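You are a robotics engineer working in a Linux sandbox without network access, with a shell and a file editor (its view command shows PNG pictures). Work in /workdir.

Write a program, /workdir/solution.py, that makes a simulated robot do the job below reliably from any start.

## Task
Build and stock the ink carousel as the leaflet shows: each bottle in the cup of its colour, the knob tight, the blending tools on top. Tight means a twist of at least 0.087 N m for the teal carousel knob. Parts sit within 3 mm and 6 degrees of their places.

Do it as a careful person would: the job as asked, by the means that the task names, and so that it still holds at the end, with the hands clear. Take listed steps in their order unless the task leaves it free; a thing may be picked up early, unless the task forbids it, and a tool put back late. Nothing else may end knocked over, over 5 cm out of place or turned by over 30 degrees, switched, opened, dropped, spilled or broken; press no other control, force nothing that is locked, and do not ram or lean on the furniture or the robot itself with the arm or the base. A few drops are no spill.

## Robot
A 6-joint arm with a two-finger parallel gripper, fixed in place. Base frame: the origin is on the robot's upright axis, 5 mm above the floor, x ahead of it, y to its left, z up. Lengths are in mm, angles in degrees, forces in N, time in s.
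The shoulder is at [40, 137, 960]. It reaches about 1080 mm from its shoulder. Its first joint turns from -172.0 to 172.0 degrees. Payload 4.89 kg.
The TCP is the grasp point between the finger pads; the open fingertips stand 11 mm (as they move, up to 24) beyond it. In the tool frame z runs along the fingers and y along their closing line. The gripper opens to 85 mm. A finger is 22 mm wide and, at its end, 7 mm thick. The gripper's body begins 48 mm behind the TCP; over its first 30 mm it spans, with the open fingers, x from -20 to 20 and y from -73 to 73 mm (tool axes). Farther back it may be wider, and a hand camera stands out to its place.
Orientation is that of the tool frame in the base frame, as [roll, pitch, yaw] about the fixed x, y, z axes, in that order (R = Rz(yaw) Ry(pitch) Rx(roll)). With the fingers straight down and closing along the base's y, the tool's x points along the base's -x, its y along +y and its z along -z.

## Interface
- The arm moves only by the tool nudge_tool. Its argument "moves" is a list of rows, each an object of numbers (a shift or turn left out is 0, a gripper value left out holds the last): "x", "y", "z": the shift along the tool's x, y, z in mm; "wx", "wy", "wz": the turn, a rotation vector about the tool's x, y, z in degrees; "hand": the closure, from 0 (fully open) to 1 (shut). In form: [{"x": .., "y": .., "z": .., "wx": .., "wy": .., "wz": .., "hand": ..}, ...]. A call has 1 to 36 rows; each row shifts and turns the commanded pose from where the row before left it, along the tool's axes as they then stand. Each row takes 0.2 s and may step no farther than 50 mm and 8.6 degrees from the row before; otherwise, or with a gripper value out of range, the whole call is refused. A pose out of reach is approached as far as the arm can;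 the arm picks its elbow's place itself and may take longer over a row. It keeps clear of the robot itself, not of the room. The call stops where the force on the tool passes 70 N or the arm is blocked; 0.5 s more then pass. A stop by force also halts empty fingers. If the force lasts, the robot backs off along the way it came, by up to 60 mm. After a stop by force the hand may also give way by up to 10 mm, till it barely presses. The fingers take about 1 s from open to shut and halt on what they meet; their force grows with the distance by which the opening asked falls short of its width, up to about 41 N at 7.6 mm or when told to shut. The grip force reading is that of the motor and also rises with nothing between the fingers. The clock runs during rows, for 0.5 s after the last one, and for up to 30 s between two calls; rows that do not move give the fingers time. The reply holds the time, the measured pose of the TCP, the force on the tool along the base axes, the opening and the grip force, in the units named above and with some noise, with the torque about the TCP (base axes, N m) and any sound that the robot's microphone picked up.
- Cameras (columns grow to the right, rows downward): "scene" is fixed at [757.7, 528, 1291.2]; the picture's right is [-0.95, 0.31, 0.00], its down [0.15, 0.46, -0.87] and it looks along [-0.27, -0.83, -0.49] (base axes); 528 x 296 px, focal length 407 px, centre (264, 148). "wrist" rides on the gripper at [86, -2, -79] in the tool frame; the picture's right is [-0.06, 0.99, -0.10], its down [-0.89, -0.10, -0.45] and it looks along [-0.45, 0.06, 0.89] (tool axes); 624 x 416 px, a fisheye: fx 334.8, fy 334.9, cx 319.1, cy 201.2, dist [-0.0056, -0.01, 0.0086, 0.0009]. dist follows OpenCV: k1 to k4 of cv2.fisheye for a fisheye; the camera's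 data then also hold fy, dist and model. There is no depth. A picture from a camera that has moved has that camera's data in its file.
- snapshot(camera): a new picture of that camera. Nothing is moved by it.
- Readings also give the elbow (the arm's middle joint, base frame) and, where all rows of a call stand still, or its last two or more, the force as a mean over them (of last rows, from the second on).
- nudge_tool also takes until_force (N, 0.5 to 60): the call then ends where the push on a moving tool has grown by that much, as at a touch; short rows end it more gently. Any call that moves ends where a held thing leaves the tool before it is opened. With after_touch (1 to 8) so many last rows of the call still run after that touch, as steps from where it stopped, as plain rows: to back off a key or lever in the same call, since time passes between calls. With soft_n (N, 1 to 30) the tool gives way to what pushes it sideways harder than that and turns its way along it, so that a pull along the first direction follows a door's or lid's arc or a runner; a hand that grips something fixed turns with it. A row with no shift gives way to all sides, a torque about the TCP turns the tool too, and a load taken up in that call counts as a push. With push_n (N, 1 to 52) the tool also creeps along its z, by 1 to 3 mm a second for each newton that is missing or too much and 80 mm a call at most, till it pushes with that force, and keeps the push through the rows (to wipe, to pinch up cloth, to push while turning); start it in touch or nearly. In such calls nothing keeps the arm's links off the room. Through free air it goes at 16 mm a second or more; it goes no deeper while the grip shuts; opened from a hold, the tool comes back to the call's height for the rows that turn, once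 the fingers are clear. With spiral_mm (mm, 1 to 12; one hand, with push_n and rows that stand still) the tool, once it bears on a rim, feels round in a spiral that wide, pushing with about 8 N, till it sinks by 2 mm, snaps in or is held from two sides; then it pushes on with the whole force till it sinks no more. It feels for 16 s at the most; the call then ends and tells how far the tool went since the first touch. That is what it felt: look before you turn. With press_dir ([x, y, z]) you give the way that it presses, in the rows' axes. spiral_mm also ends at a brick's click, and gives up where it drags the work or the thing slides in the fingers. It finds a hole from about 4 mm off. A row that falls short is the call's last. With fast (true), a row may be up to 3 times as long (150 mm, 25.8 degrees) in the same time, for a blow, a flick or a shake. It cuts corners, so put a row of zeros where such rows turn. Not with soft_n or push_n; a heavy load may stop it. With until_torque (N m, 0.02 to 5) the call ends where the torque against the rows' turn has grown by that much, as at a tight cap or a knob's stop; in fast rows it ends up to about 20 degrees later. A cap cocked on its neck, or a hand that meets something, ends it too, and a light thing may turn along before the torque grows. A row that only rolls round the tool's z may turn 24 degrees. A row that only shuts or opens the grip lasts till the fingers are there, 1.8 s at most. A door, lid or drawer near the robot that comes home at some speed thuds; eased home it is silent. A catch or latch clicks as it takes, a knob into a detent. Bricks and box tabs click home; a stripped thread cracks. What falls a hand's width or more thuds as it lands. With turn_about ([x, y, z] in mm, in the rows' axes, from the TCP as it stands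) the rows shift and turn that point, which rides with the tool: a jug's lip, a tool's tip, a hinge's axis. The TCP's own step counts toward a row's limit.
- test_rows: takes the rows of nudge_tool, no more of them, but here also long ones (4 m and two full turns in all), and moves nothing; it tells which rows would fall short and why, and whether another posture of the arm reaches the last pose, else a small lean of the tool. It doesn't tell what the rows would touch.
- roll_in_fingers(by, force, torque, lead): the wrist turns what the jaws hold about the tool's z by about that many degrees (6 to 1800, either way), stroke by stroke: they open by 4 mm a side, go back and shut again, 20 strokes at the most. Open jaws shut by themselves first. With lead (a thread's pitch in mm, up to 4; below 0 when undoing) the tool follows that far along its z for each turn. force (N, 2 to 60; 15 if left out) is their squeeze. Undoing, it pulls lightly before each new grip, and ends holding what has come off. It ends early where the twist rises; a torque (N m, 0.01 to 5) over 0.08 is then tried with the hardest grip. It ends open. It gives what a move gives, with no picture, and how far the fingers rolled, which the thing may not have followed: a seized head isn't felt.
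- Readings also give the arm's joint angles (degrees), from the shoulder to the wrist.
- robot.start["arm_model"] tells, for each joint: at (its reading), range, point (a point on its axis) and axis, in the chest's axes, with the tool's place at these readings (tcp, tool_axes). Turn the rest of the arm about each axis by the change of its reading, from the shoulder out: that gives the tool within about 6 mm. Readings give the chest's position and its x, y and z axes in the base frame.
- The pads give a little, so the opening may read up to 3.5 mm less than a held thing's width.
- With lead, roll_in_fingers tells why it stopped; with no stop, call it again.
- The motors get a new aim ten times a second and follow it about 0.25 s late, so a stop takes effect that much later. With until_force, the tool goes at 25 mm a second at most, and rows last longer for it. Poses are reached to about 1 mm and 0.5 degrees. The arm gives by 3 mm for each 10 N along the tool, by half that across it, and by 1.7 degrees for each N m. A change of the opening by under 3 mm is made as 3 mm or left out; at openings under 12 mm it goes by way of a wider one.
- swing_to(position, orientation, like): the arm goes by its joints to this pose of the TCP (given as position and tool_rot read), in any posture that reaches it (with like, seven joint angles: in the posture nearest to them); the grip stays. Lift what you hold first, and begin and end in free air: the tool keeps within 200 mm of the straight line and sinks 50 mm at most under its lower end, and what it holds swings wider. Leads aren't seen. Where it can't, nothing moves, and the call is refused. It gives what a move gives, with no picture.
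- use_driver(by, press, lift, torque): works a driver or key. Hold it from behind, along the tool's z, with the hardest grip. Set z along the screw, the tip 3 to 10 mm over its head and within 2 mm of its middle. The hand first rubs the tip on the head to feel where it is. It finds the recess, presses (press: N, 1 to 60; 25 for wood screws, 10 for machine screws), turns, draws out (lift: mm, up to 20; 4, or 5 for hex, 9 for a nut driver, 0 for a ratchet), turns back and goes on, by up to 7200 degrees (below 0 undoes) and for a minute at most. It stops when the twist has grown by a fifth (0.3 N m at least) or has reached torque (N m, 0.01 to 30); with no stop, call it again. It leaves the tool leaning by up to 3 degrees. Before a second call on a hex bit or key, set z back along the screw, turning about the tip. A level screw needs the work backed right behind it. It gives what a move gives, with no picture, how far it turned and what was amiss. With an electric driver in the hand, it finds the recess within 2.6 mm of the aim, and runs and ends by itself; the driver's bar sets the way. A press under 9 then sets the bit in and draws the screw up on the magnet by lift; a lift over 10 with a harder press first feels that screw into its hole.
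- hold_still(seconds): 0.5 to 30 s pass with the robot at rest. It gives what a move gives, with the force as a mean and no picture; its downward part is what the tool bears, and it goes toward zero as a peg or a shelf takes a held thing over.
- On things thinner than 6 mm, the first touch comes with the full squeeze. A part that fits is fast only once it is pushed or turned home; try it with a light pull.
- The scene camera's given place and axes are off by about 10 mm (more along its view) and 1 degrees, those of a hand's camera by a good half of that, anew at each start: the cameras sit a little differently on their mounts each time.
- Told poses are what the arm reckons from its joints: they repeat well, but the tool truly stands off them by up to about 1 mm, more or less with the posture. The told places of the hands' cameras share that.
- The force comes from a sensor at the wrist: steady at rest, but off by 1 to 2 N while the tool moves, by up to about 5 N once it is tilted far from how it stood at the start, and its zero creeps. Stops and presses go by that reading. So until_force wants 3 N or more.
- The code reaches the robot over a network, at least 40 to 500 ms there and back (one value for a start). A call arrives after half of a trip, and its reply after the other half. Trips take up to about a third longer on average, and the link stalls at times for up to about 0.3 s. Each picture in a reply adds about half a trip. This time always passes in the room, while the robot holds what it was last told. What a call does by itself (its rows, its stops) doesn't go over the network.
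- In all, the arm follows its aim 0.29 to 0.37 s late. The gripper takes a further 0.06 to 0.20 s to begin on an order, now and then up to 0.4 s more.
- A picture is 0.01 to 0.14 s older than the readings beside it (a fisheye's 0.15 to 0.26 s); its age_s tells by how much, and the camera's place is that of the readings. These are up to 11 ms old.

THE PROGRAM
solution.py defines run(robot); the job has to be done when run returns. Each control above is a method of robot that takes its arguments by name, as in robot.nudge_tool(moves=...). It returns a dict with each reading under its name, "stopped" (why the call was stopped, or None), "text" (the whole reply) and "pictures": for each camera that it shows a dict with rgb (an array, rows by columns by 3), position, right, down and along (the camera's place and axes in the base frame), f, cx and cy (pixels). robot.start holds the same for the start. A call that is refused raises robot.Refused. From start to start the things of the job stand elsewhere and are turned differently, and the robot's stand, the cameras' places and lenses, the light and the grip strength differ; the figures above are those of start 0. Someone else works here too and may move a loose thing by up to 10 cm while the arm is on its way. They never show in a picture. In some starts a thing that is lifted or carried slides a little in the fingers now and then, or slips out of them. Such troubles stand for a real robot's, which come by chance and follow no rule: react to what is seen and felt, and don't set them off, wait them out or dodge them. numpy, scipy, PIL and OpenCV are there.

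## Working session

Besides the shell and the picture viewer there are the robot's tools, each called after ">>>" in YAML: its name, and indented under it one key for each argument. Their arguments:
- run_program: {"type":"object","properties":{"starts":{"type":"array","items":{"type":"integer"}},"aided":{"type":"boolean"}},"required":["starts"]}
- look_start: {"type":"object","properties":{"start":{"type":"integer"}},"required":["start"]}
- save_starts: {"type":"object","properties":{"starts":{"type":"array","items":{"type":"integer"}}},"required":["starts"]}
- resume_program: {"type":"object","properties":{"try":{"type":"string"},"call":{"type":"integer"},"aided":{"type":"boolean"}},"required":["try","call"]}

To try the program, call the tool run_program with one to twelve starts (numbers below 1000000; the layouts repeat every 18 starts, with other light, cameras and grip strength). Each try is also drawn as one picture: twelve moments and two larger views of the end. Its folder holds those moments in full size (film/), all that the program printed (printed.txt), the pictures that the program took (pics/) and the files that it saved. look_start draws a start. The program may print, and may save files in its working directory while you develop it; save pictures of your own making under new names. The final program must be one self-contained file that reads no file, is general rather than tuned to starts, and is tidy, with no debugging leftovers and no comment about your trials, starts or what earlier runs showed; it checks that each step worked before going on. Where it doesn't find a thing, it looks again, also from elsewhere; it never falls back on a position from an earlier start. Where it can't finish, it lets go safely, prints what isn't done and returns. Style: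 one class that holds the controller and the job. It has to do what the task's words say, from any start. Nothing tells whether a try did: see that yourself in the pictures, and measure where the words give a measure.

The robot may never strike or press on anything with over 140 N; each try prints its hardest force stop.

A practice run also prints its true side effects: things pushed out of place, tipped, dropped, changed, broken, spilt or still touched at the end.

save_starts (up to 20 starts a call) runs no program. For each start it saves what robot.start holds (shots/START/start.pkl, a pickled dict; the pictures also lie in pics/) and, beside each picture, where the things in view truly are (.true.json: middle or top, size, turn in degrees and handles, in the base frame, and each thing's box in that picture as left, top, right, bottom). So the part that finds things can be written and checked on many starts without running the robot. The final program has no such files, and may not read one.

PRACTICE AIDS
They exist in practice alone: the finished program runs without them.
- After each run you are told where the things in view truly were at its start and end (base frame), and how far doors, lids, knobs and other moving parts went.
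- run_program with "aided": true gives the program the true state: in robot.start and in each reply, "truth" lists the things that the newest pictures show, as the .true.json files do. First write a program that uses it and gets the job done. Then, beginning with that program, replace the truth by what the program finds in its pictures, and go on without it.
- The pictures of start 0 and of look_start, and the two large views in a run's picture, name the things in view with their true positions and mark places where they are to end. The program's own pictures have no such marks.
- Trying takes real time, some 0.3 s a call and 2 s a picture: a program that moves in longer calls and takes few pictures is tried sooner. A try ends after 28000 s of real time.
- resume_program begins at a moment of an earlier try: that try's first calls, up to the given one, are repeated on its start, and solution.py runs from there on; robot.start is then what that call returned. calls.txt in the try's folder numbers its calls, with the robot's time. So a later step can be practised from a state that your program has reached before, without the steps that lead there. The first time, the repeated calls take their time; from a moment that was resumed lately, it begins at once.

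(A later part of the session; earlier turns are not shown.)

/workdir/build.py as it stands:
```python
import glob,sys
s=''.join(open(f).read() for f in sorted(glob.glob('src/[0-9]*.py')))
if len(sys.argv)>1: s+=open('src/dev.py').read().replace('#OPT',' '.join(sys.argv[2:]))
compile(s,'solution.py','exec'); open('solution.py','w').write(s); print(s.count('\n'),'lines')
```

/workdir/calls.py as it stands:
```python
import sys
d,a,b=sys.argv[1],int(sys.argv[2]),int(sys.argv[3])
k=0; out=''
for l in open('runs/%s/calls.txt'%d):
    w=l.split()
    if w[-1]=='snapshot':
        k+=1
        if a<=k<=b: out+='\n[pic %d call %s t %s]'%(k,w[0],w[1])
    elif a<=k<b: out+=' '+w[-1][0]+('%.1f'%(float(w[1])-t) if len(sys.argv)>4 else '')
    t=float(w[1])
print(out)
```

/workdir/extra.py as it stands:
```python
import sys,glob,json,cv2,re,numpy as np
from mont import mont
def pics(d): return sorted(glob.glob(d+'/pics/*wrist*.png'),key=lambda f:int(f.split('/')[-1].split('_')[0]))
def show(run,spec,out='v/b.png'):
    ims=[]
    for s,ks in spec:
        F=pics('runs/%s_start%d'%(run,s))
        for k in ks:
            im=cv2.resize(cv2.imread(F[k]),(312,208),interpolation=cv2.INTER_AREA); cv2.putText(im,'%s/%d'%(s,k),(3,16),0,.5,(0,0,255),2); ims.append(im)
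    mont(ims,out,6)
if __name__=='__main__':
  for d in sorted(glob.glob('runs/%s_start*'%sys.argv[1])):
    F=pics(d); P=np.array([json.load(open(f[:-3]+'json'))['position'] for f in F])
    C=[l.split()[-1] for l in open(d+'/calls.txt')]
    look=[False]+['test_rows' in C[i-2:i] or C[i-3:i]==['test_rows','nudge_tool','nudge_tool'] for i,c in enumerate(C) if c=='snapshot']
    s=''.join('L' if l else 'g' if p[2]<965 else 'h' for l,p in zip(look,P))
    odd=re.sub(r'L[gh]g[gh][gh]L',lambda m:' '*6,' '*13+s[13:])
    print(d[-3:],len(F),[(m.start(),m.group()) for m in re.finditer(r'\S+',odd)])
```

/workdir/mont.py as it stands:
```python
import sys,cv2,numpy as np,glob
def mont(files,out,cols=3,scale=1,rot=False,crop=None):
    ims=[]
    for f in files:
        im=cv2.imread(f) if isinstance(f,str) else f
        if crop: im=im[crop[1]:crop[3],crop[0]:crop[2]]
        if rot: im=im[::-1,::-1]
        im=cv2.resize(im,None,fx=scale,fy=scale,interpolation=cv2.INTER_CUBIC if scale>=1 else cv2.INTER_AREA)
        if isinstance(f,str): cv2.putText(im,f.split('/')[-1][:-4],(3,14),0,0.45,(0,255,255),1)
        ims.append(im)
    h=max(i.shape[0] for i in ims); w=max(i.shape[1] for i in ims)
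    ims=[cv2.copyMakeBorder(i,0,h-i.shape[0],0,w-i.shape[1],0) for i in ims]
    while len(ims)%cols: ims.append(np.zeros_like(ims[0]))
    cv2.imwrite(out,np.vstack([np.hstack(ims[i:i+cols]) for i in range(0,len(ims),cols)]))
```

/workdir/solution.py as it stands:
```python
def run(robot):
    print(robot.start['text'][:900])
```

>>> resume_program:
  try: "049_start160"
  call: 94

```text
start 160: the program ran to its end; ended at 233 s after 0 calls; force stops 0; side effects: cr lower is still touched; picture: runs/050_start160/film.png
truly, at the start (base frame, mm): carousel foot middle [648.0, -203.0, 822.0], turned 71.0 degrees; large carousel tray middle [550.0, -423.0, 749.0], turned -69.0 degrees; black spacer tube middle [500.0, -259.0, 763.0], turned -19.0 degrees; small carousel tray middle [505.0, -633.0, 745.0], turned -174.0 degrees; brass glide ring middle [637.0, 122.0, 735.0], turned -34.0 degrees; sealed red ink bottle middle [577.0, 47.0, 769.0], turned 67.0 degrees; sealed orange ink bottle middle [528.0, 1.0, 769.0], turned 64.0 degrees; sealed yellow ink bottle middle [627.0, -33.0, 769.0], turned -61.0 degrees; sealed green ink bottle middle [710.0, -412.0, 769.0], turned 120.0 degrees; sealed teal ink bottle middle [709.0, 230.0, 769.0], turned -89.0 degrees; sealed blue ink bottle middle [656.0, -603.0, 769.0], turned -19.0 degrees; sealed purple ink bottle middle [741.0, -608.0, 769.0], turned 39.0 degrees; sealed pink ink bottle middle [698.0, 158.0, 769.0], turned -117.0 degrees; sealed brown ink bottle middle [798.0, -240.0, 769.0], turned 140.0 degrees; sealed grey ink bottle middle [678.0, -532.0, 769.0], turned -61.0 degrees; wooden blending tool middle [593.0, -702.0, 771.0], turned 51.0 degrees
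truly, at the end (base frame, mm): carousel foot middle [648.0, -203.0, 822.0], turned 71.0 degrees; large carousel tray middle [648.0, -204.0, 776.0], turned -42.0 degrees; black spacer tube middle [500.0, -259.0, 763.0], turned -19.0 degrees; small carousel tray middle [505.0, -633.0, 745.0], turned -174.0 degrees; brass glide ring middle [637.0, 122.0, 735.0], turned -34.0 degrees; sealed red ink bottle middle [577.0, 47.0, 769.0], turned 67.0 degrees; sealed orange ink bottle middle [528.0, 1.0, 769.0], turned 64.0 degrees; sealed yellow ink bottle middle [627.0, -33.0, 769.0], turned -61.0 degrees; sealed green ink bottle middle [710.0, -412.0, 769.0], turned 120.0 degrees; sealed teal ink bottle middle [709.0, 230.0, 769.0], turned -89.0 degrees; sealed blue ink bottle middle [656.0, -603.0, 769.0], turned -19.0 degrees; sealed purple ink bottle middle [741.0, -608.0, 769.0], turned 39.0 degrees; sealed pink ink bottle middle [698.0, 158.0, 769.0], turned -117.0 degrees; sealed brown ink bottle middle [798.0, -240.0, 769.0], turned 140.0 degrees; sealed grey ink bottle middle [678.0, -532.0, 769.0], turned -61.0 degrees; wooden blending tool middle [593.0, -702.0, 771.0], turned 51.0 degrees
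clock: 232.8
position: [639.9, -198.8, 797.2]
tool_rot: [-179.8, 37.1, 152.9]
force: [-0.2, 0.0, 0.2]
torque: [-0.04, 0.01, 0.0]
grip_width: 26.7
grasp_force: 42.8
joint angles: [-32.9, 36.1, 0.0, 126.2, 199.2, 86.7, -4.6]
elbow: [274.0, -129.9, 1303.9]
joints allow a turn about the tool's z of: [180.0, -170.0]
chest position: [0.1, -0.1, 960.0]
chest axes: [[1.0, 0.0, 0.0], [0.0, 1.0, 0.0], [0.0, 0.0, 1.0]]
stopped in row 26: the force on the tool changed by as much as was asked; the commanded pose now lies on the row's line, as far along as the tool got
```

>>> resume_program:
  try: "049_start160"
  call: 419

```text
start 160: the program ran to its end; ended at 942 s after 0 calls; force stops 0; side effects: the hand isn't clear of cr ring1; picture: runs/051_start160/film.png
truly, at the start (base frame, mm): carousel foot middle [648.0, -203.0, 822.0], turned 71.0 degrees; large carousel tray middle [550.0, -423.0, 749.0], turned -69.0 degrees; black spacer tube middle [500.0, -259.0, 763.0], turned -19.0 degrees; small carousel tray middle [505.0, -633.0, 745.0], turned -174.0 degrees; brass glide ring middle [637.0, 122.0, 735.0], turned -34.0 degrees; sealed red ink bottle middle [577.0, 47.0, 769.0], turned 67.0 degrees; sealed orange ink bottle middle [528.0, 1.0, 769.0], turned 64.0 degrees; sealed yellow ink bottle middle [627.0, -33.0, 769.0], turned -61.0 degrees; sealed green ink bottle middle [710.0, -412.0, 769.0], turned 120.0 degrees; sealed teal ink bottle middle [709.0, 230.0, 769.0], turned -89.0 degrees; sealed blue ink bottle middle [656.0, -603.0, 769.0], turned -19.0 degrees; sealed purple ink bottle middle [741.0, -608.0, 769.0], turned 39.0 degrees; sealed pink ink bottle middle [698.0, 158.0, 769.0], turned -117.0 degrees; sealed brown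 ink bottle middle [798.0, -240.0, 769.0], turned 140.0 degrees; sealed grey ink bottle middle [678.0, -532.0, 769.0], turned -61.0 degrees; wooden blending tool middle [593.0, -702.0, 771.0], turned 51.0 degrees
truly, at the end (base frame, mm): carousel foot middle [648.0, -203.0, 822.0], turned 71.0 degrees; large carousel tray middle [647.0, -203.0, 776.0], turned -40.0 degrees; black spacer tube middle [648.0, -203.0, 829.0], turned -2.0 degrees; small carousel tray middle [505.0, -633.0, 745.0], turned -174.0 degrees; brass glide ring middle [637.0, 122.0, 735.0], turned -34.0 degrees; sealed red ink bottle middle [577.0, 46.0, 769.0], turned 66.0 degrees; sealed orange ink bottle middle [642.0, -273.0, 801.0], turned 111.0 degrees; sealed yellow ink bottle middle [627.0, -33.0, 769.0], turned -61.0 degrees; sealed green ink bottle middle [713.0, -230.0, 801.0], turned 115.0 degrees; sealed teal ink bottle middle [716.0, -186.0, 801.0], turned -120.0 degrees; sealed blue ink bottle middle [692.0, -150.0, 801.0], turned 33.0 degrees; sealed purple ink bottle middle [652.0, -134.0, 801.0], turned 73.0 degrees; sealed pink ink bottle middle [691.0, -433.0, 743.0], turned -158.0 degrees; sealed brown ink bottle middle [798.0, -240.0, 769.0], turned 140.0 degrees; sealed grey ink bottle middle [579.0, -220.0, 801.0], turned -50.0 degrees; wooden blending tool middle [593.0, -702.0, 771.0], turned 51.0 degrees
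clock: 941.7
position: [636.1, 123.0, 774.6]
tool_rot: [179.1, -0.1, -179.9]
force: [-0.1, 0.3, -0.9]
mean force: [-0.21, 0.26, -0.56]
torque: [-0.03, -0.02, 0.01]
grip_width: 29.1
grasp_force: 0.1
joint angles: [-1.5, 32.0, 0.0, 108.8, 140.7, 89.2, -1.6]
elbow: [285.0, 1.0, 1320.1]
joints allow a turn about the tool's z of: [170.0, -170.0]
chest position: [0.1, -0.1, 960.0]
chest axes: [[1.0, 0.0, 0.0], [0.0, 1.0, 0.0], [0.0, 0.0, 1.0]]
```

```bash
cd /workdir && sed -n 75,400p src/20_vision.py | awk '/def calibrate_by_features/{f=1} f' | sed -n 40,330p
```

```text
            nearest = (offset * rays).sum(1)
            half = np.sqrt(np.maximum(size ** 2 - (offset ** 2).sum(1) + nearest ** 2, 0))
            hit = np.flatnonzero(clear & (half > 0) & (nearest + half > 0))
            begin, end = np.maximum(nearest - half, 0.6)[hit, None], (nearest + half)[hit, None]
            steps = begin + (end - begin) * np.linspace(0, 1, int(16 + size / 3)) ** 1.5
            clear[hit] = (self.distance(part, points[hit, None] + rays[hit, None] * steps[..., None]) > -0.6).all(1)
        return clear

    def outline(self, part, eye, others=()):
        """The lines of a part that show from the eye: points, and the stretch of line that each stands for."""
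        shape = self.shapes[part.kind]
        sight = (eye - part.base) @ part.rot / self.scale - shape.edge
        left, right = (sight * shape.left).sum(1) > 0, (sight * shape.right).sum(1) > 0
        chosen = (left != right) | (left & shape.line)
        points = shape.edge[chosen] @ part.rot.T * self.scale + part.base
        keep = self.unhidden(points, eye, [part, *others])
        return points[keep], shape.along[chosen][keep] @ part.rot.T * self.scale

    def outline_in(self, part, view, others=()):
        """The outline's points within a view, with their pixels, normals and lengths there."""
        points, along = self.outline(part, view.eye, others)
        pixels = self.project(view, points)
        run = (self.project(view, points + along * 0.01) - pixels) * 100
        length = np.linalg.norm(run, axis=1)
        keep = (sample(view.free, pixels) > 0.9) & (length > 0.05)
        return points[keep], pixels[keep], unit(run[keep, ::-1] * [1, -1]), length[keep]

    @staticmethod
    def edge_field(image):
        """Edge direction (as twice its angle) times a strength that levels off at 1, in two channels."""
        level = np.log(image + 40)
        gx, gy = cv2.Sobel(level, -1, 1, 0, scale=1 / 8), cv2.Sobel(level, -1, 0, 1, scale=1 / 8)
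        xx, yy, xy = (gx * gx).sum(2), (gy * gy).sum(2), (gx * gy).sum(2)
        return np.dstack([xx - yy, 2 * xy]) / (xx + yy + 0.045 ** 2)[..., None]

    def support(self, part, views, others=(), shifts=np.zeros(3)):
        """How well edges in the views follow the part's outline (0 to 1), and the outline's length in pixels.

        Given rows of shifts, it tells the first for each of them.
        """
        total = length = 0.0
        for view in views:
            if not hasattr(view, 'edges'):
                view.edges = self.edge_field(view.smooth)
            points, _, normal, lengths = self.outline_in(part, view, others)
            field = sample(view.edges, self.project(view, points + shifts[..., None, :]))
            x, y = normal.T
            total += (field[..., 0] * (x * x - y * y) + field[..., 1] * 2 * x * y) @ lengths
            length += lengths.sum()
        return total / (length + 10), length

    def match_edges(self, part, view, reach, others=()):
        """Pairs outline points with edges of the view that lie about `reach` pixels off at most."""
        points, pixels, normal, length = self.outline_in(part, view, others)
        offsets = np.arange(-2.5 * reach - 1.5, 2.5 * reach + 1.6, 0.25)
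        line = pixels[:, None] + normal[:, None] * offsets[:, None]
        side = (normal[:, ::-1] * [1, -1])[:, None]
        colour = sum(sample(view.smooth, line + k * side) for k in (-1, 0, 1)) / 3
        light = colour ** 2 / (2 * colour.mean(1, keepdims=True) + 1)
        slope = np.linalg.norm(light[:, 6:] - light[:, :-6], axis=2)
        offsets, middle = offsets[4:-4], slope[:, 1:-1]
        merit = ((middle > slope[:, :-2]) & (middle >= slope[:, 2:]) & (middle > 6)) * np.sqrt(middle)
        best = (merit * np.exp(-0.5 * (offsets / reach) ** 2)).argmax(1)
        strength = merit[np.arange(len(best)), best] ** 2
        weight = np.sqrt(np.minimum(length, 6) / 3 * strength / (strength + 20))
        return (points - part.base) @ part.rot / self.scale, pixels + normal * offsets[best, None], normal, weight

    @staticmethod
    def soften(misses, scale):
        """Residuals whose squares add up to a Cauchy loss."""
        return np.sign(misses) * scale * np.sqrt(np.log1p((misses / scale) ** 2))

    def fit(self, group, views, freedom, others=(), reaches=(3, 2, 1.3, 1), pivot=None):
        """Copies of a group of parts, moved as one so that their outlines lie on the views' edges.

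        Each row of `freedom` is a motion they may make (shift, turn about the pivot), as large as is likely.
        """
        pivot = self.middle(group[0]) if pivot is None else pivot

        def moved(x):
            motion = x @ freedom
            rot = turn(motion[3:])
            return [placed(part, pivot + rot @ (part.base - pivot) + motion[:3], rot @ part.rot) for part in group]

        def residuals(x):
            now, rows = moved(x), [x * 1.5]
            for i, view, (local, pixels, normal, weight) in matches:
                seen = self.project(view, local @ now[i].rot.T * self.scale + now[i].base)
                rows.append(weight * self.soften(((seen - pixels) * normal).sum(1), reach / 2))
            return np.concatenate(rows)

        x = np.zeros(len(freedom))
        for reach in reaches:
            parts = moved(x)
            matches = [(i, view, self.match_edges(part, view, reach, [*parts[:i], *parts[i + 1:], *others]))
                       for i, part in enumerate(parts) for view in views]
            x = least_squares(residuals, x, method='lm', max_nfev=6 * (len(x) + 1)).x
        return moved(x)

    def on_table(self, part, rise=0.0):
        """The motions of a part that stays on its support, whose height may be in doubt by `rise`."""
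        freedom = np.diag([4.0, 4.0, rise, 0, 0, 4.0 * (part.kind in CUPS or self.lying(part))])
        return freedom[freedom.any(1)]

    def calibrate_by_parts(self, views, parts, reaches):
        """Adjusts the camera mount, table height, size of the kit and places of standing parts together."""
        yawing = np.array([part.kind in CUPS for part in parts])

        def residuals(x):
            rows = [x[:3] / 4, x[3:6] * 3, x[6:] / 100]
            dx, dy, yaw = x[8:].reshape(-1, 3).T
            bases = np.array([part.base for part in parts]) + np.c_[dx, dy, np.full(len(dx), x[6])]
            for view, (owner, offsets, pixels, normal, weight) in matches:
                offsets = offsets + np.cross(UP, offsets) * np.radians(yaw * yawing)[owner, None]
                seen = self.project(view, bases[owner] + offsets * (self.scale + x[7] / 100), self.mount + x[:6])
                rows.append(weight * self.soften(((seen - pixels) * normal).sum(1), reach / 2))
            return np.concatenate(rows)

        for reach in reaches:
            matches = []
            for view in views:
                found = []
                for i, part in enumerate(parts):
                    if self.showing(part, [view]):
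                        local, *rest = self.match_edges(part, view, reach)
                        found.append((np.full(len(local), i), local @ part.rot.T, *rest))
                if found:
                    matches.append((view, [np.concatenate(column) for column in zip(*found)]))
            x = least_squares(residuals, np.zeros(8 + 3 * len(parts)), method='lm',
                              max_nfev=4 * (9 + 3 * len(parts))).x
            self.mount, self.table, self.scale = self.mount + x[:6], self.table + x[6], self.scale + x[7] / 100
            for part, (dx, dy, yaw) in zip(parts, x[8:].reshape(-1, 3)):
                part.base, part.rot = part.base + [dx, dy, x[6]], turn(UP * yaw) @ part.rot
            for view in views:
                self.mount_view(view)

    def showing(self, part, views):
        """The views that show a part's place, and not at a glancing angle."""
        return [view for view in views if unit(view.eye - part.base)[2] > 0.55
                and sample(view.free, self.project(view, part.base[None]))[0] > 0.5]

    # ---------------------------------------------------------------- searching the table

    def polar_edges(self, view):
        """The view's edges on the table's plane, by distance and bearing from the spot below the camera.

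        Entry [d, b] holds the whole circle at distance d, beginning at bearing b.
        """
        if getattr(view, 'polar_height', None) != self.table:
            view.cell = (view.eye[2] - self.table) / 360
            x, y = np.meshgrid(*[np.arange(-RANGES, RANGES + 1, 8) * view.cell] * 2)
            pixels = self.project(view, np.dstack([x + view.eye[0], y + view.eye[1], np.full(x.shape, self.table)]))
            pixels = sample(pixels.astype(np.float32), np.dstack(np.meshgrid(*[np.arange(2 * RANGES) / 8] * 2)))
            plan = self.edge_field(sample(view.smooth, pixels)) * sample(view.free, pixels)[..., None]
            bearing = np.exp(2j * np.pi * np.arange(BEARINGS) / BEARINGS).astype(np.complex64)
            spots = np.arange(RANGES)[:, None] * bearing
            field = sample(cv2.GaussianBlur(plan, (0, 0), 0.8), np.dstack([spots.real, spots.imag]) + RANGES)
            field = (field[..., 0] + 1j * field[..., 1]) / bearing ** 2
            view.polar, view.polar_height = np.round(field.view(np.float32) * 127).astype(np.int8), self.table
        field = np.tile((view.polar / np.float32(127)).view(np.complex64), 2)
        return np.lib.stride_tricks.sliding_window_view(field, BEARINGS, axis=1)

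    def resting(self, kind, place=(0, 0), tilt=0.0, yaw=0.0, rise=0.0):
        """A part that rests on the table, or on a ledge `rise` above it, with its middle over a place."""
        rot = turn(UP * yaw) @ turn([0, tilt, 0])
        shape = self.shapes[kind]
        base = np.r_[np.subtract(place[:2], rot[:2, 2] * shape.height * self.scale / 2),
                     self.table + rise - (shape.edge @ rot[2]).min() * self.scale]
        return Record(kind=kind, name=kind, base=base, rot=rot, mounted=False, lost=False)

    @staticmethod
    def swung(model, yaw, place=(0, 0)):
        """A copy of a part that lies over the origin, turned about the vertical and moved over a place."""
        return placed(model, turn(UP * yaw) @ model.base + np.r_[place, 0], turn(UP * yaw) @ model.rot)

    def likeness_maps(self, model, yaws, views, grid):
        """For each yaw and each place of a grid, how well the views' edges fit the model there."""
        total, weight = np.zeros((len(yaws),) + grid.shape, np.float32), np.zeros(grid.shape, np.float32)
        height, templates = self.middle(model)[2], {}
        for view in views:
            polar, drop = self.polar_edges(view), view.eye[2] - self.table
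            scores = np.zeros((len(yaws), RANGES // 2, BEARINGS), np.float32)
            for k, yaw in enumerate(yaws):
                for row in range(RANGES // 2):
                    key = (k, round(row * view.cell / 6) * 12, round(drop / 20) * 20)
                    if key not in templates:
                        points, along = self.outline(self.swung(model, yaw), np.r_[-key[1], 0, self.table + key[2]])
                        seen = np.cumsum(np.linalg.norm(np.cross(along, [-key[1], 0, key[2]]), axis=1))
                        pick = np.searchsorted(seen / seen[-1], np.arange(0.5, 56) / 56)
                        templates[key] = np.array([points[pick], points[pick] + along[pick] / 10]).T
                    x, y, z = templates[key]
                    spot, beside = ((x / view.cell + 2 * row + 1j * y / view.cell) * drop / (view.eye[2] - z)).T
                    if abs(spot).max() > RANGES - 1:
                        break
                    fits = -np.exp(-2j * np.angle((beside - spot) / spot)).astype(np.complex64) / len(spot)
                    scores[k, row] = (fits @ polar[np.round(abs(spot)).astype(int), np.round(
                        np.angle(spot) * BEARINGS / (2 * np.pi)).astype(int) % BEARINGS]).real
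            place = grid - complex(*view.eye[:2])
            near = abs(place) < (row - 1) * 2 * view.cell
            place = place[near]
            pixels = self.project(view, np.c_[grid[near].real, grid[near].imag, np.full(len(place), height)])
            share = np.clip(sample(cv2.blur(view.free, (41, 41), borderType=0), pixels) * 3 - 2, 0, 1)
            where = np.c_[np.angle(place) / (2 * np.pi) % 1 * (BEARINGS - 1), abs(place) / (2 * view.cell)]
            found = np.array([sample(s, where) for s in scores])
            lead = np.round(np.degrees(np.angle(place)) / (yaws[1] if len(yaws) > 1 else 1)).astype(int)
            total[:, near] += share * np.take_along_axis(found, (np.arange(len(yaws))[:, None] - lead) % len(yaws), 0)
            weight[near] += share
        total /= weight + 0.3
        return total

    def candidates(self, model, views, count, others, area=WORKSPACE):
        """The poses within an area where the views' edges fit the model best."""
        low, high = area
        grid = (np.arange(low[0], high[0], 2) + 1j * np.arange(low[1], high[1], 2)[:, None]).astype(np.complex64)
        if self.lying(model):
            yaws = np.arange(0, 360, 10.0)
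        else:
            yaws = np.arange(12) * 30 / CUPS[model.kind][0] if model.kind in CUPS else [0.0]
        maps = self.likeness_maps(model, yaws, views, grid)
        best, found = maps.max(0), []
        for other in others:
            best[abs(grid - complex(*self.middle(other)[:2])) < self.footprint(other, model)] = 0
        while len(found) < count and best.max() > 0.05:
            row, column = np.unravel_index(best.argmax(), best.shape)
```

```bash
cd /workdir && python build.py; python calls.py 049_start160 33 93 t | tr -d '\n' | sed 's/call [0-9]* t [0-9.]*//g; s/pic //g' | fold -w 400; echo; python calls.py 049_start160 138 147 t| tr -d '\n'| sed 's/call [0-9]* t [0-9.]*//g; s/pic //g'; echo; python calls.py 049_start160 166 201 t | tr -d '\n'| sed 's/ t [0-9.]*\]/]/g; s/pic //g'; echo; python -c "
from extra import show
show('049',[(160,[101,102,183,185,186,190,191,192,193,194,195,196])])"
```

```text
1701 lines
[33 ] t1.0 t0.7 t0.5 n2.5 n2.7 n5.3[34 ] n2.0 n3.5 n2.2[35 ] n2.5 n6.5[36 ] n8.3[37 ] n2.3 n1.7 h1.5 n4.2 n1.9 n2.7 t0.5 n2.6[38 ] t1.2 n3.6[39 ] t1.0 t0.5 n2.0 n2.5 n5.3[40 ] n1.9 n1.8 n1.7 n3.3 n2.3[41 ] n2.5 n6.4[42 ] n8.3[43 ] h2.2 n4.1 n2.1 n2.8 t0.5 n2.1[44 ] t1.2 n3.9[45 ] t0.8 t0.5 n2.0 n2.6 n5.3[46 ] n2.0 n1.7 n1.7 n3.3 n2.1[47 ] n2.7 n6.0[48 ] n8.1[49 ] n2.4 n1.8 n1.6 h1.6 n4.1 n1.9 n2.8
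 t0.5 n2.1[50 ] t1.2 n2.7[51 ] t0.9 t0.6 n2.1 n2.8 n5.4[52 ] n2.0 n1.7 n3.5 n2.3[53 ] n2.4 n4.4[54 ] n8.3[55 ] n2.5 n1.8 h1.5 n4.1 n1.9 n1.9 n2.7 t0.6 n2.7[56 ] t1.2 n2.6[57 ] t1.0 t0.6 n1.9 n2.7 n5.3[58 ] n1.9 n3.5 n2.8[59 ] n2.5 n5.5[60 ] n8.3[61 ] n2.8 n1.7 n1.7 h1.5 n4.3 n1.8 n2.0 n2.8 t0.5 n3.7[62 ] t1.3 n2.9[63 ] t1.1 t0.7 n1.9 n2.8 n5.2[64 ] n2.1 n1.8 n3.5 n2.1[65 ] n2.6 n5.2[66 ] n8.2[67 ]
 n2.6 n1.8 n1.8 h1.5 n4.3 n2.2 n2.9 t0.6 n3.1[68 ] t1.3 n2.9[69 ] t1.0 t0.5 n2.2 n2.7 n5.3[70 ] n2.0 n3.5 n2.2[71 ] n2.7 n5.3[72 ] n8.2[73 ] n2.7 n1.9 n1.7 h1.6 n4.1 n1.9 n2.7 t0.4 n2.1[74 ] t1.3 n3.3[75 ] t1.0 t0.7 n1.9 n2.8 n5.3[76 ] n2.0 n1.6 n1.8 n3.5 n2.3[77 ] n2.7 n5.3[78 ] n8.2[79 ] n2.6 h1.5 n4.1 n2.0 n2.7 t0.5 n2.5[80 ] t1.2 n2.6[81 ] t1.1 t0.5 n2.1 n2.7 n5.2[82 ] n2.1 n1.7 n3.5 n2.1[83 ]
 n2.5 n4.7[84 ] n8.2[85 ] n2.8 h1.5 n3.9 n2.1 n2.7 t0.5 n2.6[86 ] t1.4 n2.6[87 ] t1.3 t0.6 t0.6 t0.6 n2.2 n3.7 n5.1[88 ] n1.9 n3.2 n2.3[89 ] n2.6 n4.2[90 ] n2.8[91 ] h2.2 n4.3 n8.1 n2.5 n2.5 t0.6 n3.2[92 ] t1.2 n3.4[93 ]
[138 ] t0.9 t0.6 n2.0 n2.6 n5.1[139 ] n2.0 n1.8 n1.7 n3.5 n2.3[140 ] n2.5 n5.3[141 ] n8.2[142 ] n2.7 h1.5 n4.0 n1.9 n2.8 t0.5 n2.6[143 ] t1.2 n3.4[144 ] t0.8 n3.4[145 ] t0.9 n3.5[146 ] t2.0 n4.1[147 ]
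[166 call 775] n2.2 n1.6 n1.7 n3.3 n2.1[167 call 781] n2.5 n5.3[168 call 784] n4.2[169 call 786] n2.2 h1.6 n3.6 n2.1 n1.8 t0.7 n2.3[170 call 794] t0.9 n2.5[171 call 797] t0.8 t0.6 n1.9 n2.9 n5.3[172 call 803] n2.1 n3.4 n2.2[173 call 807] n2.6 n4.8[174 call 810] n5.6[175 call 812] n2.3 n1.6 n1.7 h1.6 n3.7 n1.9 n2.1 t0.5 n2.3[176 call 822] t1.0 n2.2[177 call 825] t0.8 t0.6 n1.9 n3.1 n5.0[178 call 831] n2.0 n1.8 n1.7 n3.3 n2.3[179 call 837] n2.5 n4.6[180 call 840] n5.6[181 call 842] n2.2 n1.7 n1.7 h1.6 n3.9 n2.1 n2.2 t0.5 n2.5[182 call 852] t0.9 n3.9[183 call 855] t0.8 t0.5 n2.0 n2.8 n5.3[184 call 861] n2.0 n3.4 n2.3[185 call 865] n2.5 n4.1[186 call 868] n2.2 t0.5 n3.3[187 call 872] t1.0 n3.2[188 call 875] t0.7 n3.3[189 call 878] t0.7 n3.3[190 call 881] t4.9 n3.4[191 call 884] t0.8 t0.7 t0.6 t0.6 t0.5 n2.1 n4.7 n5.4[192 call 893] n2.2 n1.8 n1.7 n4.0 n2.1[193 call 899] n2.6 n5.9[194 call 902] n5.8[195 call 904] n2.4 n1.7 n1.8 h1.5 n4.0 n1.8 n1.9 n2.5 t0.5 n4.1[196 call 915] t1.0 n3.3[197 call 918] t0.7 n3.3[198 call 921] t0.7 n3.3[199 call 924] n4.1 t0.5 n3.3
```

View /workdir/v/b.png

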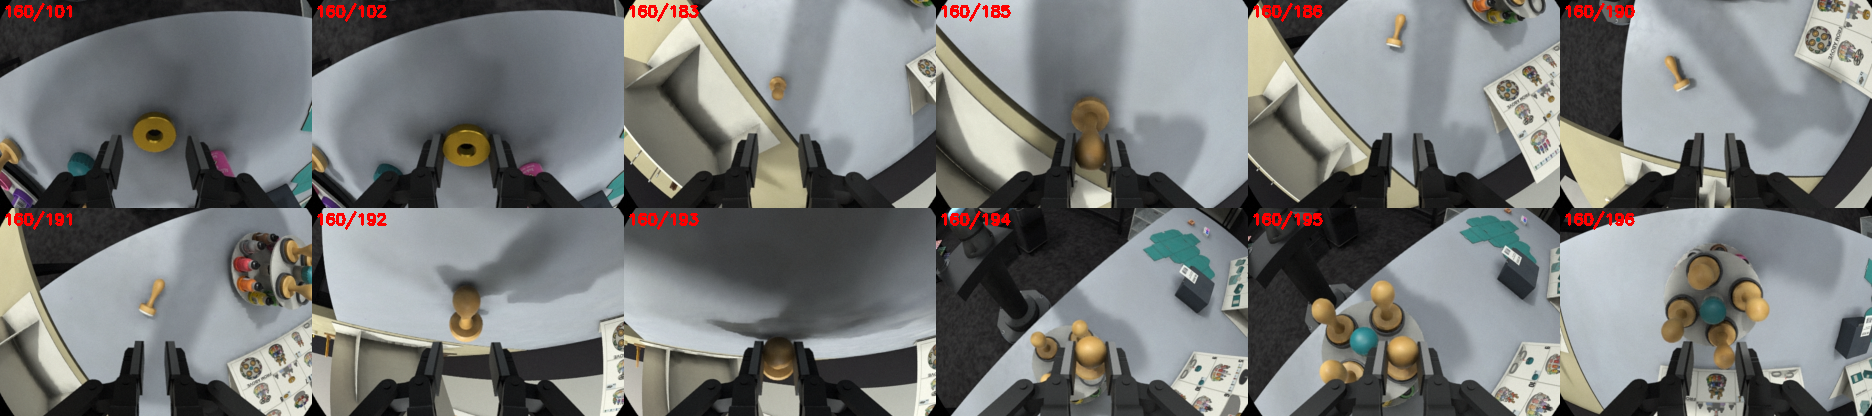

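```bash
cd /workdir && python build.py dev
```

```text
1806 lines
```

>>> run_program:
  starts: [160,157,178,196]
  aided: true

```text
start 160: the program ran to its end; ended at 1639 s after 707 calls; force stops 0; side effects: none; picture: runs/052_start160/film.png
truly, at the start (base frame, mm): carousel foot middle [648.0, -203.0, 822.0], turned 71.0 degrees; large carousel tray middle [550.0, -423.0, 749.0], turned -69.0 degrees; black spacer tube middle [500.0, -259.0, 763.0], turned -19.0 degrees; small carousel tray middle [505.0, -633.0, 745.0], turned -174.0 degrees; brass glide ring middle [637.0, 122.0, 735.0], turned -34.0 degrees; sealed red ink bottle middle [577.0, 47.0, 769.0], turned 67.0 degrees; sealed orange ink bottle middle [528.0, 1.0, 769.0], turned 64.0 degrees; sealed yellow ink bottle middle [627.0, -33.0, 769.0], turned -61.0 degrees; sealed green ink bottle middle [710.0, -412.0, 769.0], turned 120.0 degrees; sealed teal ink bottle middle [709.0, 230.0, 769.0], turned -89.0 degrees; sealed blue ink bottle middle [656.0, -603.0, 769.0], turned -19.0 degrees; sealed purple ink bottle middle [741.0, -608.0, 769.0], turned 39.0 degrees; sealed pink ink bottle middle [698.0, 158.0, 769.0], turned -117.0 degrees; sealed brown ink bottle middle [798.0, -240.0, 769.0], turned 140.0 degrees; sealed grey ink bottle middle [678.0, -532.0, 769.0], turned -61.0 degrees; wooden blending tool middle [593.0, -702.0, 771.0], turned 51.0 degrees
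truly, at the end (base frame, mm): carousel foot middle [649.0, -203.0, 822.0], turned 70.0 degrees; large carousel tray middle [649.0, -203.0, 776.0], turned -40.0 degrees; black spacer tube middle [650.0, -203.0, 829.0], turned -1.0 degrees; small carousel tray middle [649.0, -203.0, 886.0], turned -137.0 degrees; sealed red ink bottle middle [603.0, -256.0, 801.0], turned 71.0 degrees; sealed orange ink bottle middle [644.0, -272.0, 801.0], turned 112.0 degrees; sealed yellow ink bottle middle [686.0, -263.0, 801.0], turned -128.0 degrees; sealed green ink bottle middle [715.0, -229.0, 801.0], turned 116.0 degrees; sealed teal ink bottle middle [718.0, -186.0, 801.0], turned -130.0 degrees; sealed blue ink bottle middle [694.0, -148.0, 801.0], turned 34.0 degrees; sealed purple ink bottle middle [655.0, -132.0, 801.0], turned 69.0 degrees; sealed pink ink bottle middle [612.0, -142.0, 801.0], turned -149.0 degrees; sealed brown ink bottle middle [583.0, -175.0, 801.0], turned 128.0 degrees; sealed grey ink bottle middle [581.0, -220.0, 801.0], turned -48.0 degrees; wooden blending tool middle [695.0, -204.0, 917.0], turned 85.0 degrees; wooden blending tool middle [605.0, -203.0, 917.0], turned -132.0 degrees
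The knob is tight at 0.29 N m.
The carousel is built and stocked.

start 157: the program ran to its end; ended at 1254 s after 1072 calls; force stops 0; side effects: none; picture: runs/052_start157/film.png
truly, at the start (base frame, mm): carousel foot middle [433.0, -639.0, 829.0], turned -138.0 degrees; large carousel tray middle [255.0, -697.0, 763.0], turned -166.0 degrees; black spacer tube middle [186.0, -974.0, 775.0], turned 114.0 degrees; small carousel tray middle [53.0, -828.0, 759.0], turned 147.0 degrees; brass glide ring middle [599.0, -477.0, 749.0], turned -26.0 degrees; brass glide ring middle [644.0, -653.0, 749.0], turned -71.0 degrees; sealed red ink bottle middle [714.0, -604.0, 780.0], turned -5.0 degrees; sealed orange ink bottle middle [298.0, -905.0, 780.0], turned 92.0 degrees; sealed yellow ink bottle middle [329.0, -509.0, 780.0], turned -108.0 degrees; sealed green ink bottle middle [493.0, -541.0, 780.0], turned 47.0 degrees; sealed teal ink bottle middle [85.0, -956.0, 780.0], turned -122.0 degrees; sealed blue ink bottle middle [274.0, -860.0, 780.0], turned -133.0 degrees; sealed purple ink bottle middle [487.0, -461.0, 780.0], turned 138.0 degrees; sealed pink ink bottle middle [787.0, -661.0, 780.0], turned 125.0 degrees; sealed brown ink bottle middle [395.0, -481.0, 780.0], turned -69.0 degrees; sealed grey ink bottle middle [642.0, -575.0, 780.0], turned 106.0 degrees
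truly, at the end (base frame, mm): carousel foot middle [434.0, -639.0, 829.0], turned -138.0 degrees; large carousel tray middle [433.0, -640.0, 787.0], turned -159.0 degrees; small carousel tray middle [53.0, -828.0, 759.0], turned 147.0 degrees; brass glide ring middle [599.0, -477.0, 749.0], turned -26.0 degrees; sealed red ink bottle middle [411.0, -580.0, 810.0], turned -58.0 degrees; sealed orange ink bottle middle [380.0, -605.0, 810.0], turned 106.0 degrees; sealed yellow ink bottle middle [370.0, -643.0, 810.0], turned -89.0 degrees; sealed green ink bottle middle [384.0, -680.0, 810.0], turned 93.0 degrees; sealed teal ink bottle middle [416.0, -702.0, 810.0], turned -156.0 degrees; sealed blue ink bottle middle [456.0, -700.0, 810.0], turned -85.0 degrees; sealed purple ink bottle middle [488.0, -675.0, 810.0], turned 133.0 degrees; sealed pink ink bottle middle [498.0, -636.0, 810.0], turned 91.0 degrees; sealed brown ink bottle middle [485.0, -599.0, 810.0], turned -66.0 degrees; sealed grey ink bottle middle [451.0, -577.0, 810.0], turned -174.0 degrees; wooden blending tool middle [384.0, -797.0, 782.0], turned 124.0 degrees; wooden blending tool middle [554.0, -544.0, 782.0], turned 48.0 degrees
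Stopped: the spacer could not be put in its place
Not done, still to be put in place: small tray, spacer, tool, tool, tool, tool, ring, knob

start 178: the program ran to its end; ended at 1610 s after 863 calls; force stops 0; side effects: none; picture: runs/052_start178/film.png
truly, at the start (base frame, mm): carousel foot middle [648.0, -204.0, 822.0], turned 71.0 degrees; large carousel tray middle [550.0, -423.0, 749.0], turned -69.0 degrees; black spacer tube middle [500.0, -259.0, 763.0], turned -19.0 degrees; small carousel tray middle [505.0, -633.0, 745.0], turned -174.0 degrees; brass glide ring middle [775.0, 1.0, 735.0], turned 111.0 degrees; brass glide ring middle [637.0, 121.0, 735.0], turned -34.0 degrees; sealed red ink bottle middle [577.0, 47.0, 769.0], turned 67.0 degrees; sealed orange ink bottle middle [528.0, 1.0, 769.0], turned 64.0 degrees; sealed yellow ink bottle middle [627.0, -33.0, 769.0], turned -61.0 degrees; sealed green ink bottle middle [709.0, -412.0, 769.0], turned 120.0 degrees; sealed teal ink bottle middle [709.0, 229.0, 769.0], turned -89.0 degrees; sealed blue ink bottle middle [655.0, -603.0, 769.0], turned -19.0 degrees; sealed purple ink bottle middle [741.0, -609.0, 769.0], turned 39.0 degrees; sealed pink ink bottle middle [699.0, 158.0, 769.0], turned -117.0 degrees; sealed brown ink bottle middle [798.0, -240.0, 769.0], turned 140.0 degrees; sealed grey ink bottle middle [678.0, -532.0, 769.0], turned -61.0 degrees
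truly, at the end (base frame, mm): carousel foot middle [648.0, -204.0, 822.0], turned 70.0 degrees; large carousel tray middle [648.0, -204.0, 776.0], turned -52.0 degrees; black spacer tube middle [648.0, -204.0, 829.0], turned -16.0 degrees; small carousel tray middle [648.0, -204.0, 886.0], turned -152.0 degrees; sealed red ink bottle middle [592.0, -247.0, 801.0], turned 59.0 degrees; sealed orange ink bottle middle [628.0, -272.0, 801.0], turned 101.0 degrees; sealed yellow ink bottle middle [673.0, -271.0, 801.0], turned -140.0 degrees; sealed green ink bottle middle [706.0, -243.0, 801.0], turned 104.0 degrees; sealed teal ink bottle middle [718.0, -201.0, 801.0], turned -123.0 degrees; sealed blue ink bottle middle [704.0, -160.0, 801.0], turned 20.0 degrees; sealed purple ink bottle middle [668.0, -135.0, 801.0], turned 69.0 degrees; sealed pink ink bottle middle [623.0, -137.0, 801.0], turned -135.0 degrees; sealed brown ink bottle middle [589.0, -164.0, 801.0], turned 151.0 degrees; sealed grey ink bottle middle [577.0, -206.0, 801.0], turned -42.0 degrees; wooden blending tool middle [691.0, -217.0, 917.0], turned 89.0 degrees; wooden blending tool middle [634.0, -247.0, 917.0], turned -147.0 degrees
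The knob is tight at 0.24 N m.
The carousel is built and stocked.

start 196: the program ran to its end; ended at 1351 s after 705 calls; force stops 0; side effects: none; picture: runs/052_start196/film.png
truly, at the start (base frame, mm): carousel foot middle [648.0, -204.0, 822.0], turned 71.0 degrees; large carousel tray middle [550.0, -423.0, 749.0], turned -69.0 degrees; black spacer tube middle [500.0, -259.0, 763.0], turned -19.0 degrees; small carousel tray middle [505.0, -633.0, 745.0], turned -174.0 degrees; brass glide ring middle [775.0, 1.0, 735.0], turned 111.0 degrees; brass glide ring middle [637.0, 121.0, 735.0], turned -34.0 degrees; sealed red ink bottle middle [577.0, 47.0, 769.0], turned 67.0 degrees; sealed orange ink bottle middle [528.0, 1.0, 769.0], turned 64.0 degrees; sealed yellow ink bottle middle [627.0, -33.0, 769.0], turned -61.0 degrees; sealed green ink bottle middle [709.0, -412.0, 769.0], turned 120.0 degrees; sealed teal ink bottle middle [709.0, 229.0, 769.0], turned -89.0 degrees; sealed blue ink bottle middle [655.0, -603.0, 769.0], turned -19.0 degrees; sealed purple ink bottle middle [741.0, -609.0, 769.0], turned 39.0 degrees; sealed pink ink bottle middle [699.0, 158.0, 769.0], turned -117.0 degrees; sealed brown ink bottle middle [798.0, -240.0, 769.0], turned 140.0 degrees; sealed grey ink bottle middle [678.0, -532.0, 769.0], turned -61.0 degrees
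truly, at the end (base frame, mm): carousel foot middle [648.0, -204.0, 822.0], turned 70.0 degrees; large carousel tray middle [648.0, -204.0, 776.0], turned -52.0 degrees; black spacer tube middle [648.0, -205.0, 829.0], turned -2.0 degrees; small carousel tray middle [649.0, -205.0, 886.0], turned -138.0 degrees; sealed red ink bottle middle [592.0, -247.0, 801.0], turned 59.0 degrees; sealed orange ink bottle middle [628.0, -271.0, 801.0], turned 101.0 degrees; sealed yellow ink bottle middle [673.0, -270.0, 801.0], turned -142.0 degrees; sealed green ink bottle middle [707.0, -244.0, 801.0], turned 104.0 degrees; sealed teal ink bottle middle [719.0, -202.0, 801.0], turned -123.0 degrees; sealed blue ink bottle middle [704.0, -160.0, 801.0], turned 19.0 degrees; sealed purple ink bottle middle [668.0, -136.0, 801.0], turned 59.0 degrees; sealed pink ink bottle middle [624.0, -137.0, 801.0], turned -142.0 degrees; sealed brown ink bottle middle [590.0, -164.0, 801.0], turned 151.0 degrees; sealed grey ink bottle middle [578.0, -206.0, 801.0], turned -42.0 degrees; wooden blending tool middle [693.0, -206.0, 917.0], turned 84.0 degrees; wooden blending tool middle [652.0, -159.0, 917.0], turned -133.0 degrees
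The knob is tight at 0.25 N m.
The carousel is built and stocked.
```

```bash
cd /workdir && python build.py; head -32 runs/052_start160/log.txt | cut -c1-210; echo ...; grep -n "PLAN ring" -A12 runs/052_start160/log.txt | tail -13 | cut -c1-200; echo; awk '/PLAN spacer/{f=1} f' runs/052_start157/log.txt | grep -v "unreachable" | head -30 | cut -c1-200;  grep unreachable runs/052_start157/log.txt | sed -n '1,12p' | cut -c1-260
```

```text
1701 lines
stock mount [ 3.4 -1.3 -2.1 -0.3 -0.5 -0. ] table 729.4 scale 1.0653 [([730.0, 914.0], [145.0, 145.0, 184.0])] err [-0.  -0.2 -1. ] tilt 0
    refit track_carousel foot 1 [0.1 0.4 0. ] sup 0.74 726 err [ 0.1  0.2 -1. ] tilt 0
PLAN ring [775.8   2.7 729.4] r776 -> [ 648.1 -202.8  746.4]  [array([-108.,  -37.]), array([-27., -37.])] 1.6s pic 14 t 100.2
    refit take ring 1 [0. 0. 0.] sup 0.00 0 err [ 138.8 -119.3   -0.8] tilt 0
    refit take ring 2 [-0.  0. -0.] sup 0.00 0 err [ 138.8 -119.3   -0.8] tilt 0
    hold True w 35.6 sup 0.46 336 err [-1.   0.8 -0.7] tilt 0 pic 16 
    hold True w 35.6 sup 0.37 336 err [-0.7  0.7 -0.5] tilt 0 pic 17 
    refit track_carousel foot 2 [ 0.2 -0.1  1.2] sup 0.70 825 err [0.3 0.  0.2] tilt 0
      steady [ 0.1  0.  -1.2] True [ 641.7 -199.3  947.1]
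      . 151.4 [ 641.8 -199.3  926.5] F [-1.0, 0.1, -0.5] T 0.01 w 35.6 j6 -5.2 ['stopped in row 10: FORCE']
      . 153.0 [ 641.8 -199.3  926.2] F [-0.1, -0.1, -1.2] T -0.03 w 35.6 j6 -5.2 ['stopped in row 3: FORCE']
      steady [-0.   0.2 -1. ] True [ 642.1 -200.1  928.5]
    hold True w 35.6 sup 0.05 336 err [-0.5  0.6 -0.6] tilt 6 pic 18 
      . 163.7 [ 641.  -199.6  887.3] F [-0.8, 0.2, -1.0] T -0.03 w 35.6 j6 -4.7 ['stopped in row 19: FORCE']
      . 172.2 [ 641.4 -199.4  782.3] F [-1.6, 0.1, -1.1] T -0.03 w 35.3 j6 -4.7 ['stopped in row 36: FORCE']
      . 174.1 [ 641.4 -199.2  779.1] F [-0.7, 0.0, -1.1] T -0.04 w 35.3 j6 -4.7 ['stopped in row 4: FORCE']
      . 177.2 [ 641.5 -199.4  774.2] F [-1.1, 0.3, 0.0] T -0.02 w 35.3 j6 -4.7 ['stopped in row 10: FORCE']
  lower True [-0.4  0.2  0.7]
    refit track_carousel foot 1 [0.3 0.  0. ] sup 0.78 705 err [ 0.6  0.1 -1. ] tilt 0
    refit seated ring 1 [0.5 0.1 0. ] sup 0.85 198 err [ 1.   0.1 -0.8] tilt 0
PLAN large tray [ 550.6 -422.9  729.4] r694 -> [ 648.6 -202.9  755.7]  [array([-54., -37.]), array([-27., -37.])] 0.5s pic 21 t 190.6
    refit take large tray 1 [ 1.  -1.1  0. ] sup 0.69 6370 err [ 1.6 -0.9 -0.4] tilt 0
    refit take large tray 2 [-0.8  0.9  1.2] sup 0.76 6401 err [ 0.8 -0.1  0.8] tilt 0
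    hold True w 26.7 sup 0.57 6371 err [0.  0.5 0.3] tilt 0 pic 23 
    hold True w 26.7 sup 0.62 6374 err [ 0.1 -0.3  0.6] tilt 0 pic 24 
    refit track_carousel foot 2 [-0.1 -0.3  0.2] sup 0.58 141 err [ 0.5 -0.2 -0.8] tilt 0
      steady [-0.4  0.5 -1.2] True [ 639.8 -199.2  958.7]
      . 246.8 [ 639.7 -199.1  798.6] F [-0.7, 0.1, -1.1] T 0.0 w 26.7 j6 -4.7 ['stopped in row 31: FORCE']
      . 249.3 [ 640.1 -198.9  795.9] F [0.5, 0.9, -1.2] T -0.03 w 26.7 j6 -5.4 ['stopped in row 7: FORCE']
  lower True [ 0.3 -0.1  0.9]
    refit track_carousel large tray 1 [0.6 0.2 0. ] sup 0.74 3950 err [ 0.1 -0.  -1.1] tilt 0
    refit seated large tray 1 [-0. -0.  0.] sup 0.74 3947 err [ 0.1 -0.  -1.1] tilt 0
...
150:PLAN ring [638.3 122.6 729.4] r650 -> [ 649.8 -202.2  860.4]  [array([-0.,  0.]), array([-27.,   0.])] 0.2s pic 93 t 955.1
151-    refit take ring 1 [-0.8 -0.   0. ] sup 0.79 513 err [ 0.5  0.6 -0.8] tilt 0
152-    refit take ring 2 [ 0.2  0.  -0.2] sup 0.79 512 err [ 0.7  0.6 -1.1] tilt 0
153-    hold True w 36.0 sup 0.52 411 err [ 0.6 -0.2 -0.8] tilt 0 pic 95 
154-    hold True w 36.0 sup 0.50 410 err [ 0.9 -0.3 -1. ] tilt 0 pic 96 
155-    refit track_carousel foot 2 [-0.1 -0.3  0.4] sup 0.58 96 err [ 0.7  0.5 -0.6] tilt 0
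156-      steady [-0.4  0.2 -1. ] True [ 650.  -202.3  944.7]
157-      . 995.5 [ 649.7 -202.5  919.6] F [0.1, -0.6, -2.2] T -0.02 w 36.0 j6 -4.3 ['stopped in row 13: FORCE']
158-      . 1000.6 [ 649.9 -202.4  885. ] F [-0.6, -0.5, 0.6] T 0.01 w 36.0 j6 -4.4 ['stopped in row 20: FORCE']
159-  lower True [ 0.1  0.2 -0.1]
160-    refit track_carousel large tray 1 [0.2 0.5 0. ] sup 0.64 2554 err [ 0.9  1.  -1.1] tilt 0
161-    refit seated ring 1 [0.3 0.5 0. ] sup 0.68 327 err [ 1.1  0.5 -1.8] tilt 0
162-    refit track_carousel large tray 3 [-0.1 -0.3  0. ] sup 0.59 2290 err [ 0.8  0.7 -1.1] tilt 0

PLAN spacer [ 186.2 -973.7  745.5] r991 -> [ 434.  -640.2  804.9]  [array([-90., -27.]), array([-72., -27.])] 0.4s pic 145 t 1107.7
    refit take spacer 1 [0.4 0.1 0. ] sup 0.83 521 err [0.5 0.3 0.7] tilt 0
    refit take spacer 2 [-0.  -0.1 -0. ] sup 0.83 521 err [0.5 0.3 0.7] tilt 0
      . 1127.3 [ 205.8 -937.9 1000.6] F [0.0, 0.2, 0.4] T 0.03 w 18.8 j6 -0.4 ['heard: thud', 'stopped in row 9: the held thing left the tool; the commanded pose is now the measured one']
    hold False w 18.8 sup -0.02 365 err [ -2.1 177.8 207.3] tilt 90 pic 147 
    refit track_carousel large tray 1 [-0.  -0.1  0. ] sup 0.65 2770 err [ 1.  -0.3  0.1] tilt 0
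  LOST [('spacer', 'err [ -2.1 177.8 207.3] tilt 90')] pic 148
  FOUND spacer [  202.5 -1095.5   758.2] [ 0.2 -1.   0. ] 0.77 err [-0.4 -1.2  0.2] tilt 90 pic 166
  took 26s
PLAN spacer [  202.5 -1094.8   758.2] r1113 -> [ 434.  -640.3  804.9]  None 0.9s pic 168 t 1223.2
PLAN spacer [  202.6 -1094.8   758.2] r1113 -> [ 198.4 -795.6  745.5] aside None 0.4s pic 170 t 1231.1
PLAN spacer [  202.7 -1094.7   758.2] r1113 -> [ 150.  -722.9  758.2] aside None 3.0s pic 172 t 1238.6
NOTE blocker None 0s
NOTE push spacer [  207.7 -1124.5   758.2] None 0.3s
  SET_ASIDE False pic 171
FAILED st(61)), (rings[1], self.on_post(123))])
                     ^^^^^^^^^^^^^^^^^^^^^^^^^^^^^^^^^^^^^^^^^^^^^^^^^^^^^^^^^^^
  File "solution.py", line 1757, in build_tier
    super().build_tier([x for x in steps if x[0].name.split()[0] not in SKIP])
    ~~~~~~~~~~~~~~~~~~^^^^^^^^^^^^^^^^^^^^^^^^^^^^^^^^^^^^^^^^^^^^^^^^^^^^^^^^
  File "solution.py", line 1649, in build_tier
    self.install(part)
    ~~~~~~~~~~~~^^^^^^
  File "solution.py", line 1773, in install
    try: super().install(part)
         ~~~~~~~~~~~~~~~^^^^^^
  File "solution.py", line 1614, in install
    raise RuntimeError('the %s could not be put in its place' % part.name)
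RuntimeError: the spacer could not be put in its place

    unreachable [ 447.  -708.5  816.8] [-139.3    0.    44. ] 9 would fall short: row 5 (row 5: joint 3 at its end (1 is at the shoulder); short by 55.0 mm and 12.0 degrees; another posture of the arm reaches the last pose)
    unreachable [ 446.  -709.3  837. ] [-139.3    0.    53. ] 9 would fall short: row 4, 5, 6 (row 4: joint 3 at its end (1 is at the shoulder); short by 43.0 mm and 10.0 degrees; another posture of the arm reaches the last pose)
    unreachable [ 446.9 -708.5  840.2] [-139.3    0.    44. ] 9 would fall short: row 5 (row 5: joint 3 at its end (1 is at the shoulder); short by 55.0 mm and 12.0 degrees; another posture of the arm reaches the last pose)
    unreachable [ 182.4 -724.   770.7] [-27.   0.  54.] 8 would fall short: row 4 (row 4: joint 3 at its end (1 is at the shoulder); short by 23.0 mm and 11.0 degrees; another posture of the arm reaches the last pose)
    unreachable [ 447.3 -708.8  816.8] [-139.3    0.    44. ] 9 would fall short: row 5 (row 5: joint 3 at its end (1 is at the shoulder); short by 66.0 mm and 14.0 degrees; another posture of the arm reaches the last pose)
    unreachable [ 446.3 -709.6  837. ] [-139.3    0.    53. ] 9 would fall short: row 4, 5, 6 (row 4: joint 3 at its end (1 is at the shoulder); short by 43.0 mm and 10.0 degrees; another posture of the arm reaches the last pose)
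    unreachable [ 447.2 -708.8  840.2] [-139.3    0.    44. ] 9 would fall short: row 5 (row 5: joint 3 at its end (1 is at the shoulder); short by 66.0 mm and 14.0 degrees; another posture of the arm reaches the last pose)
```

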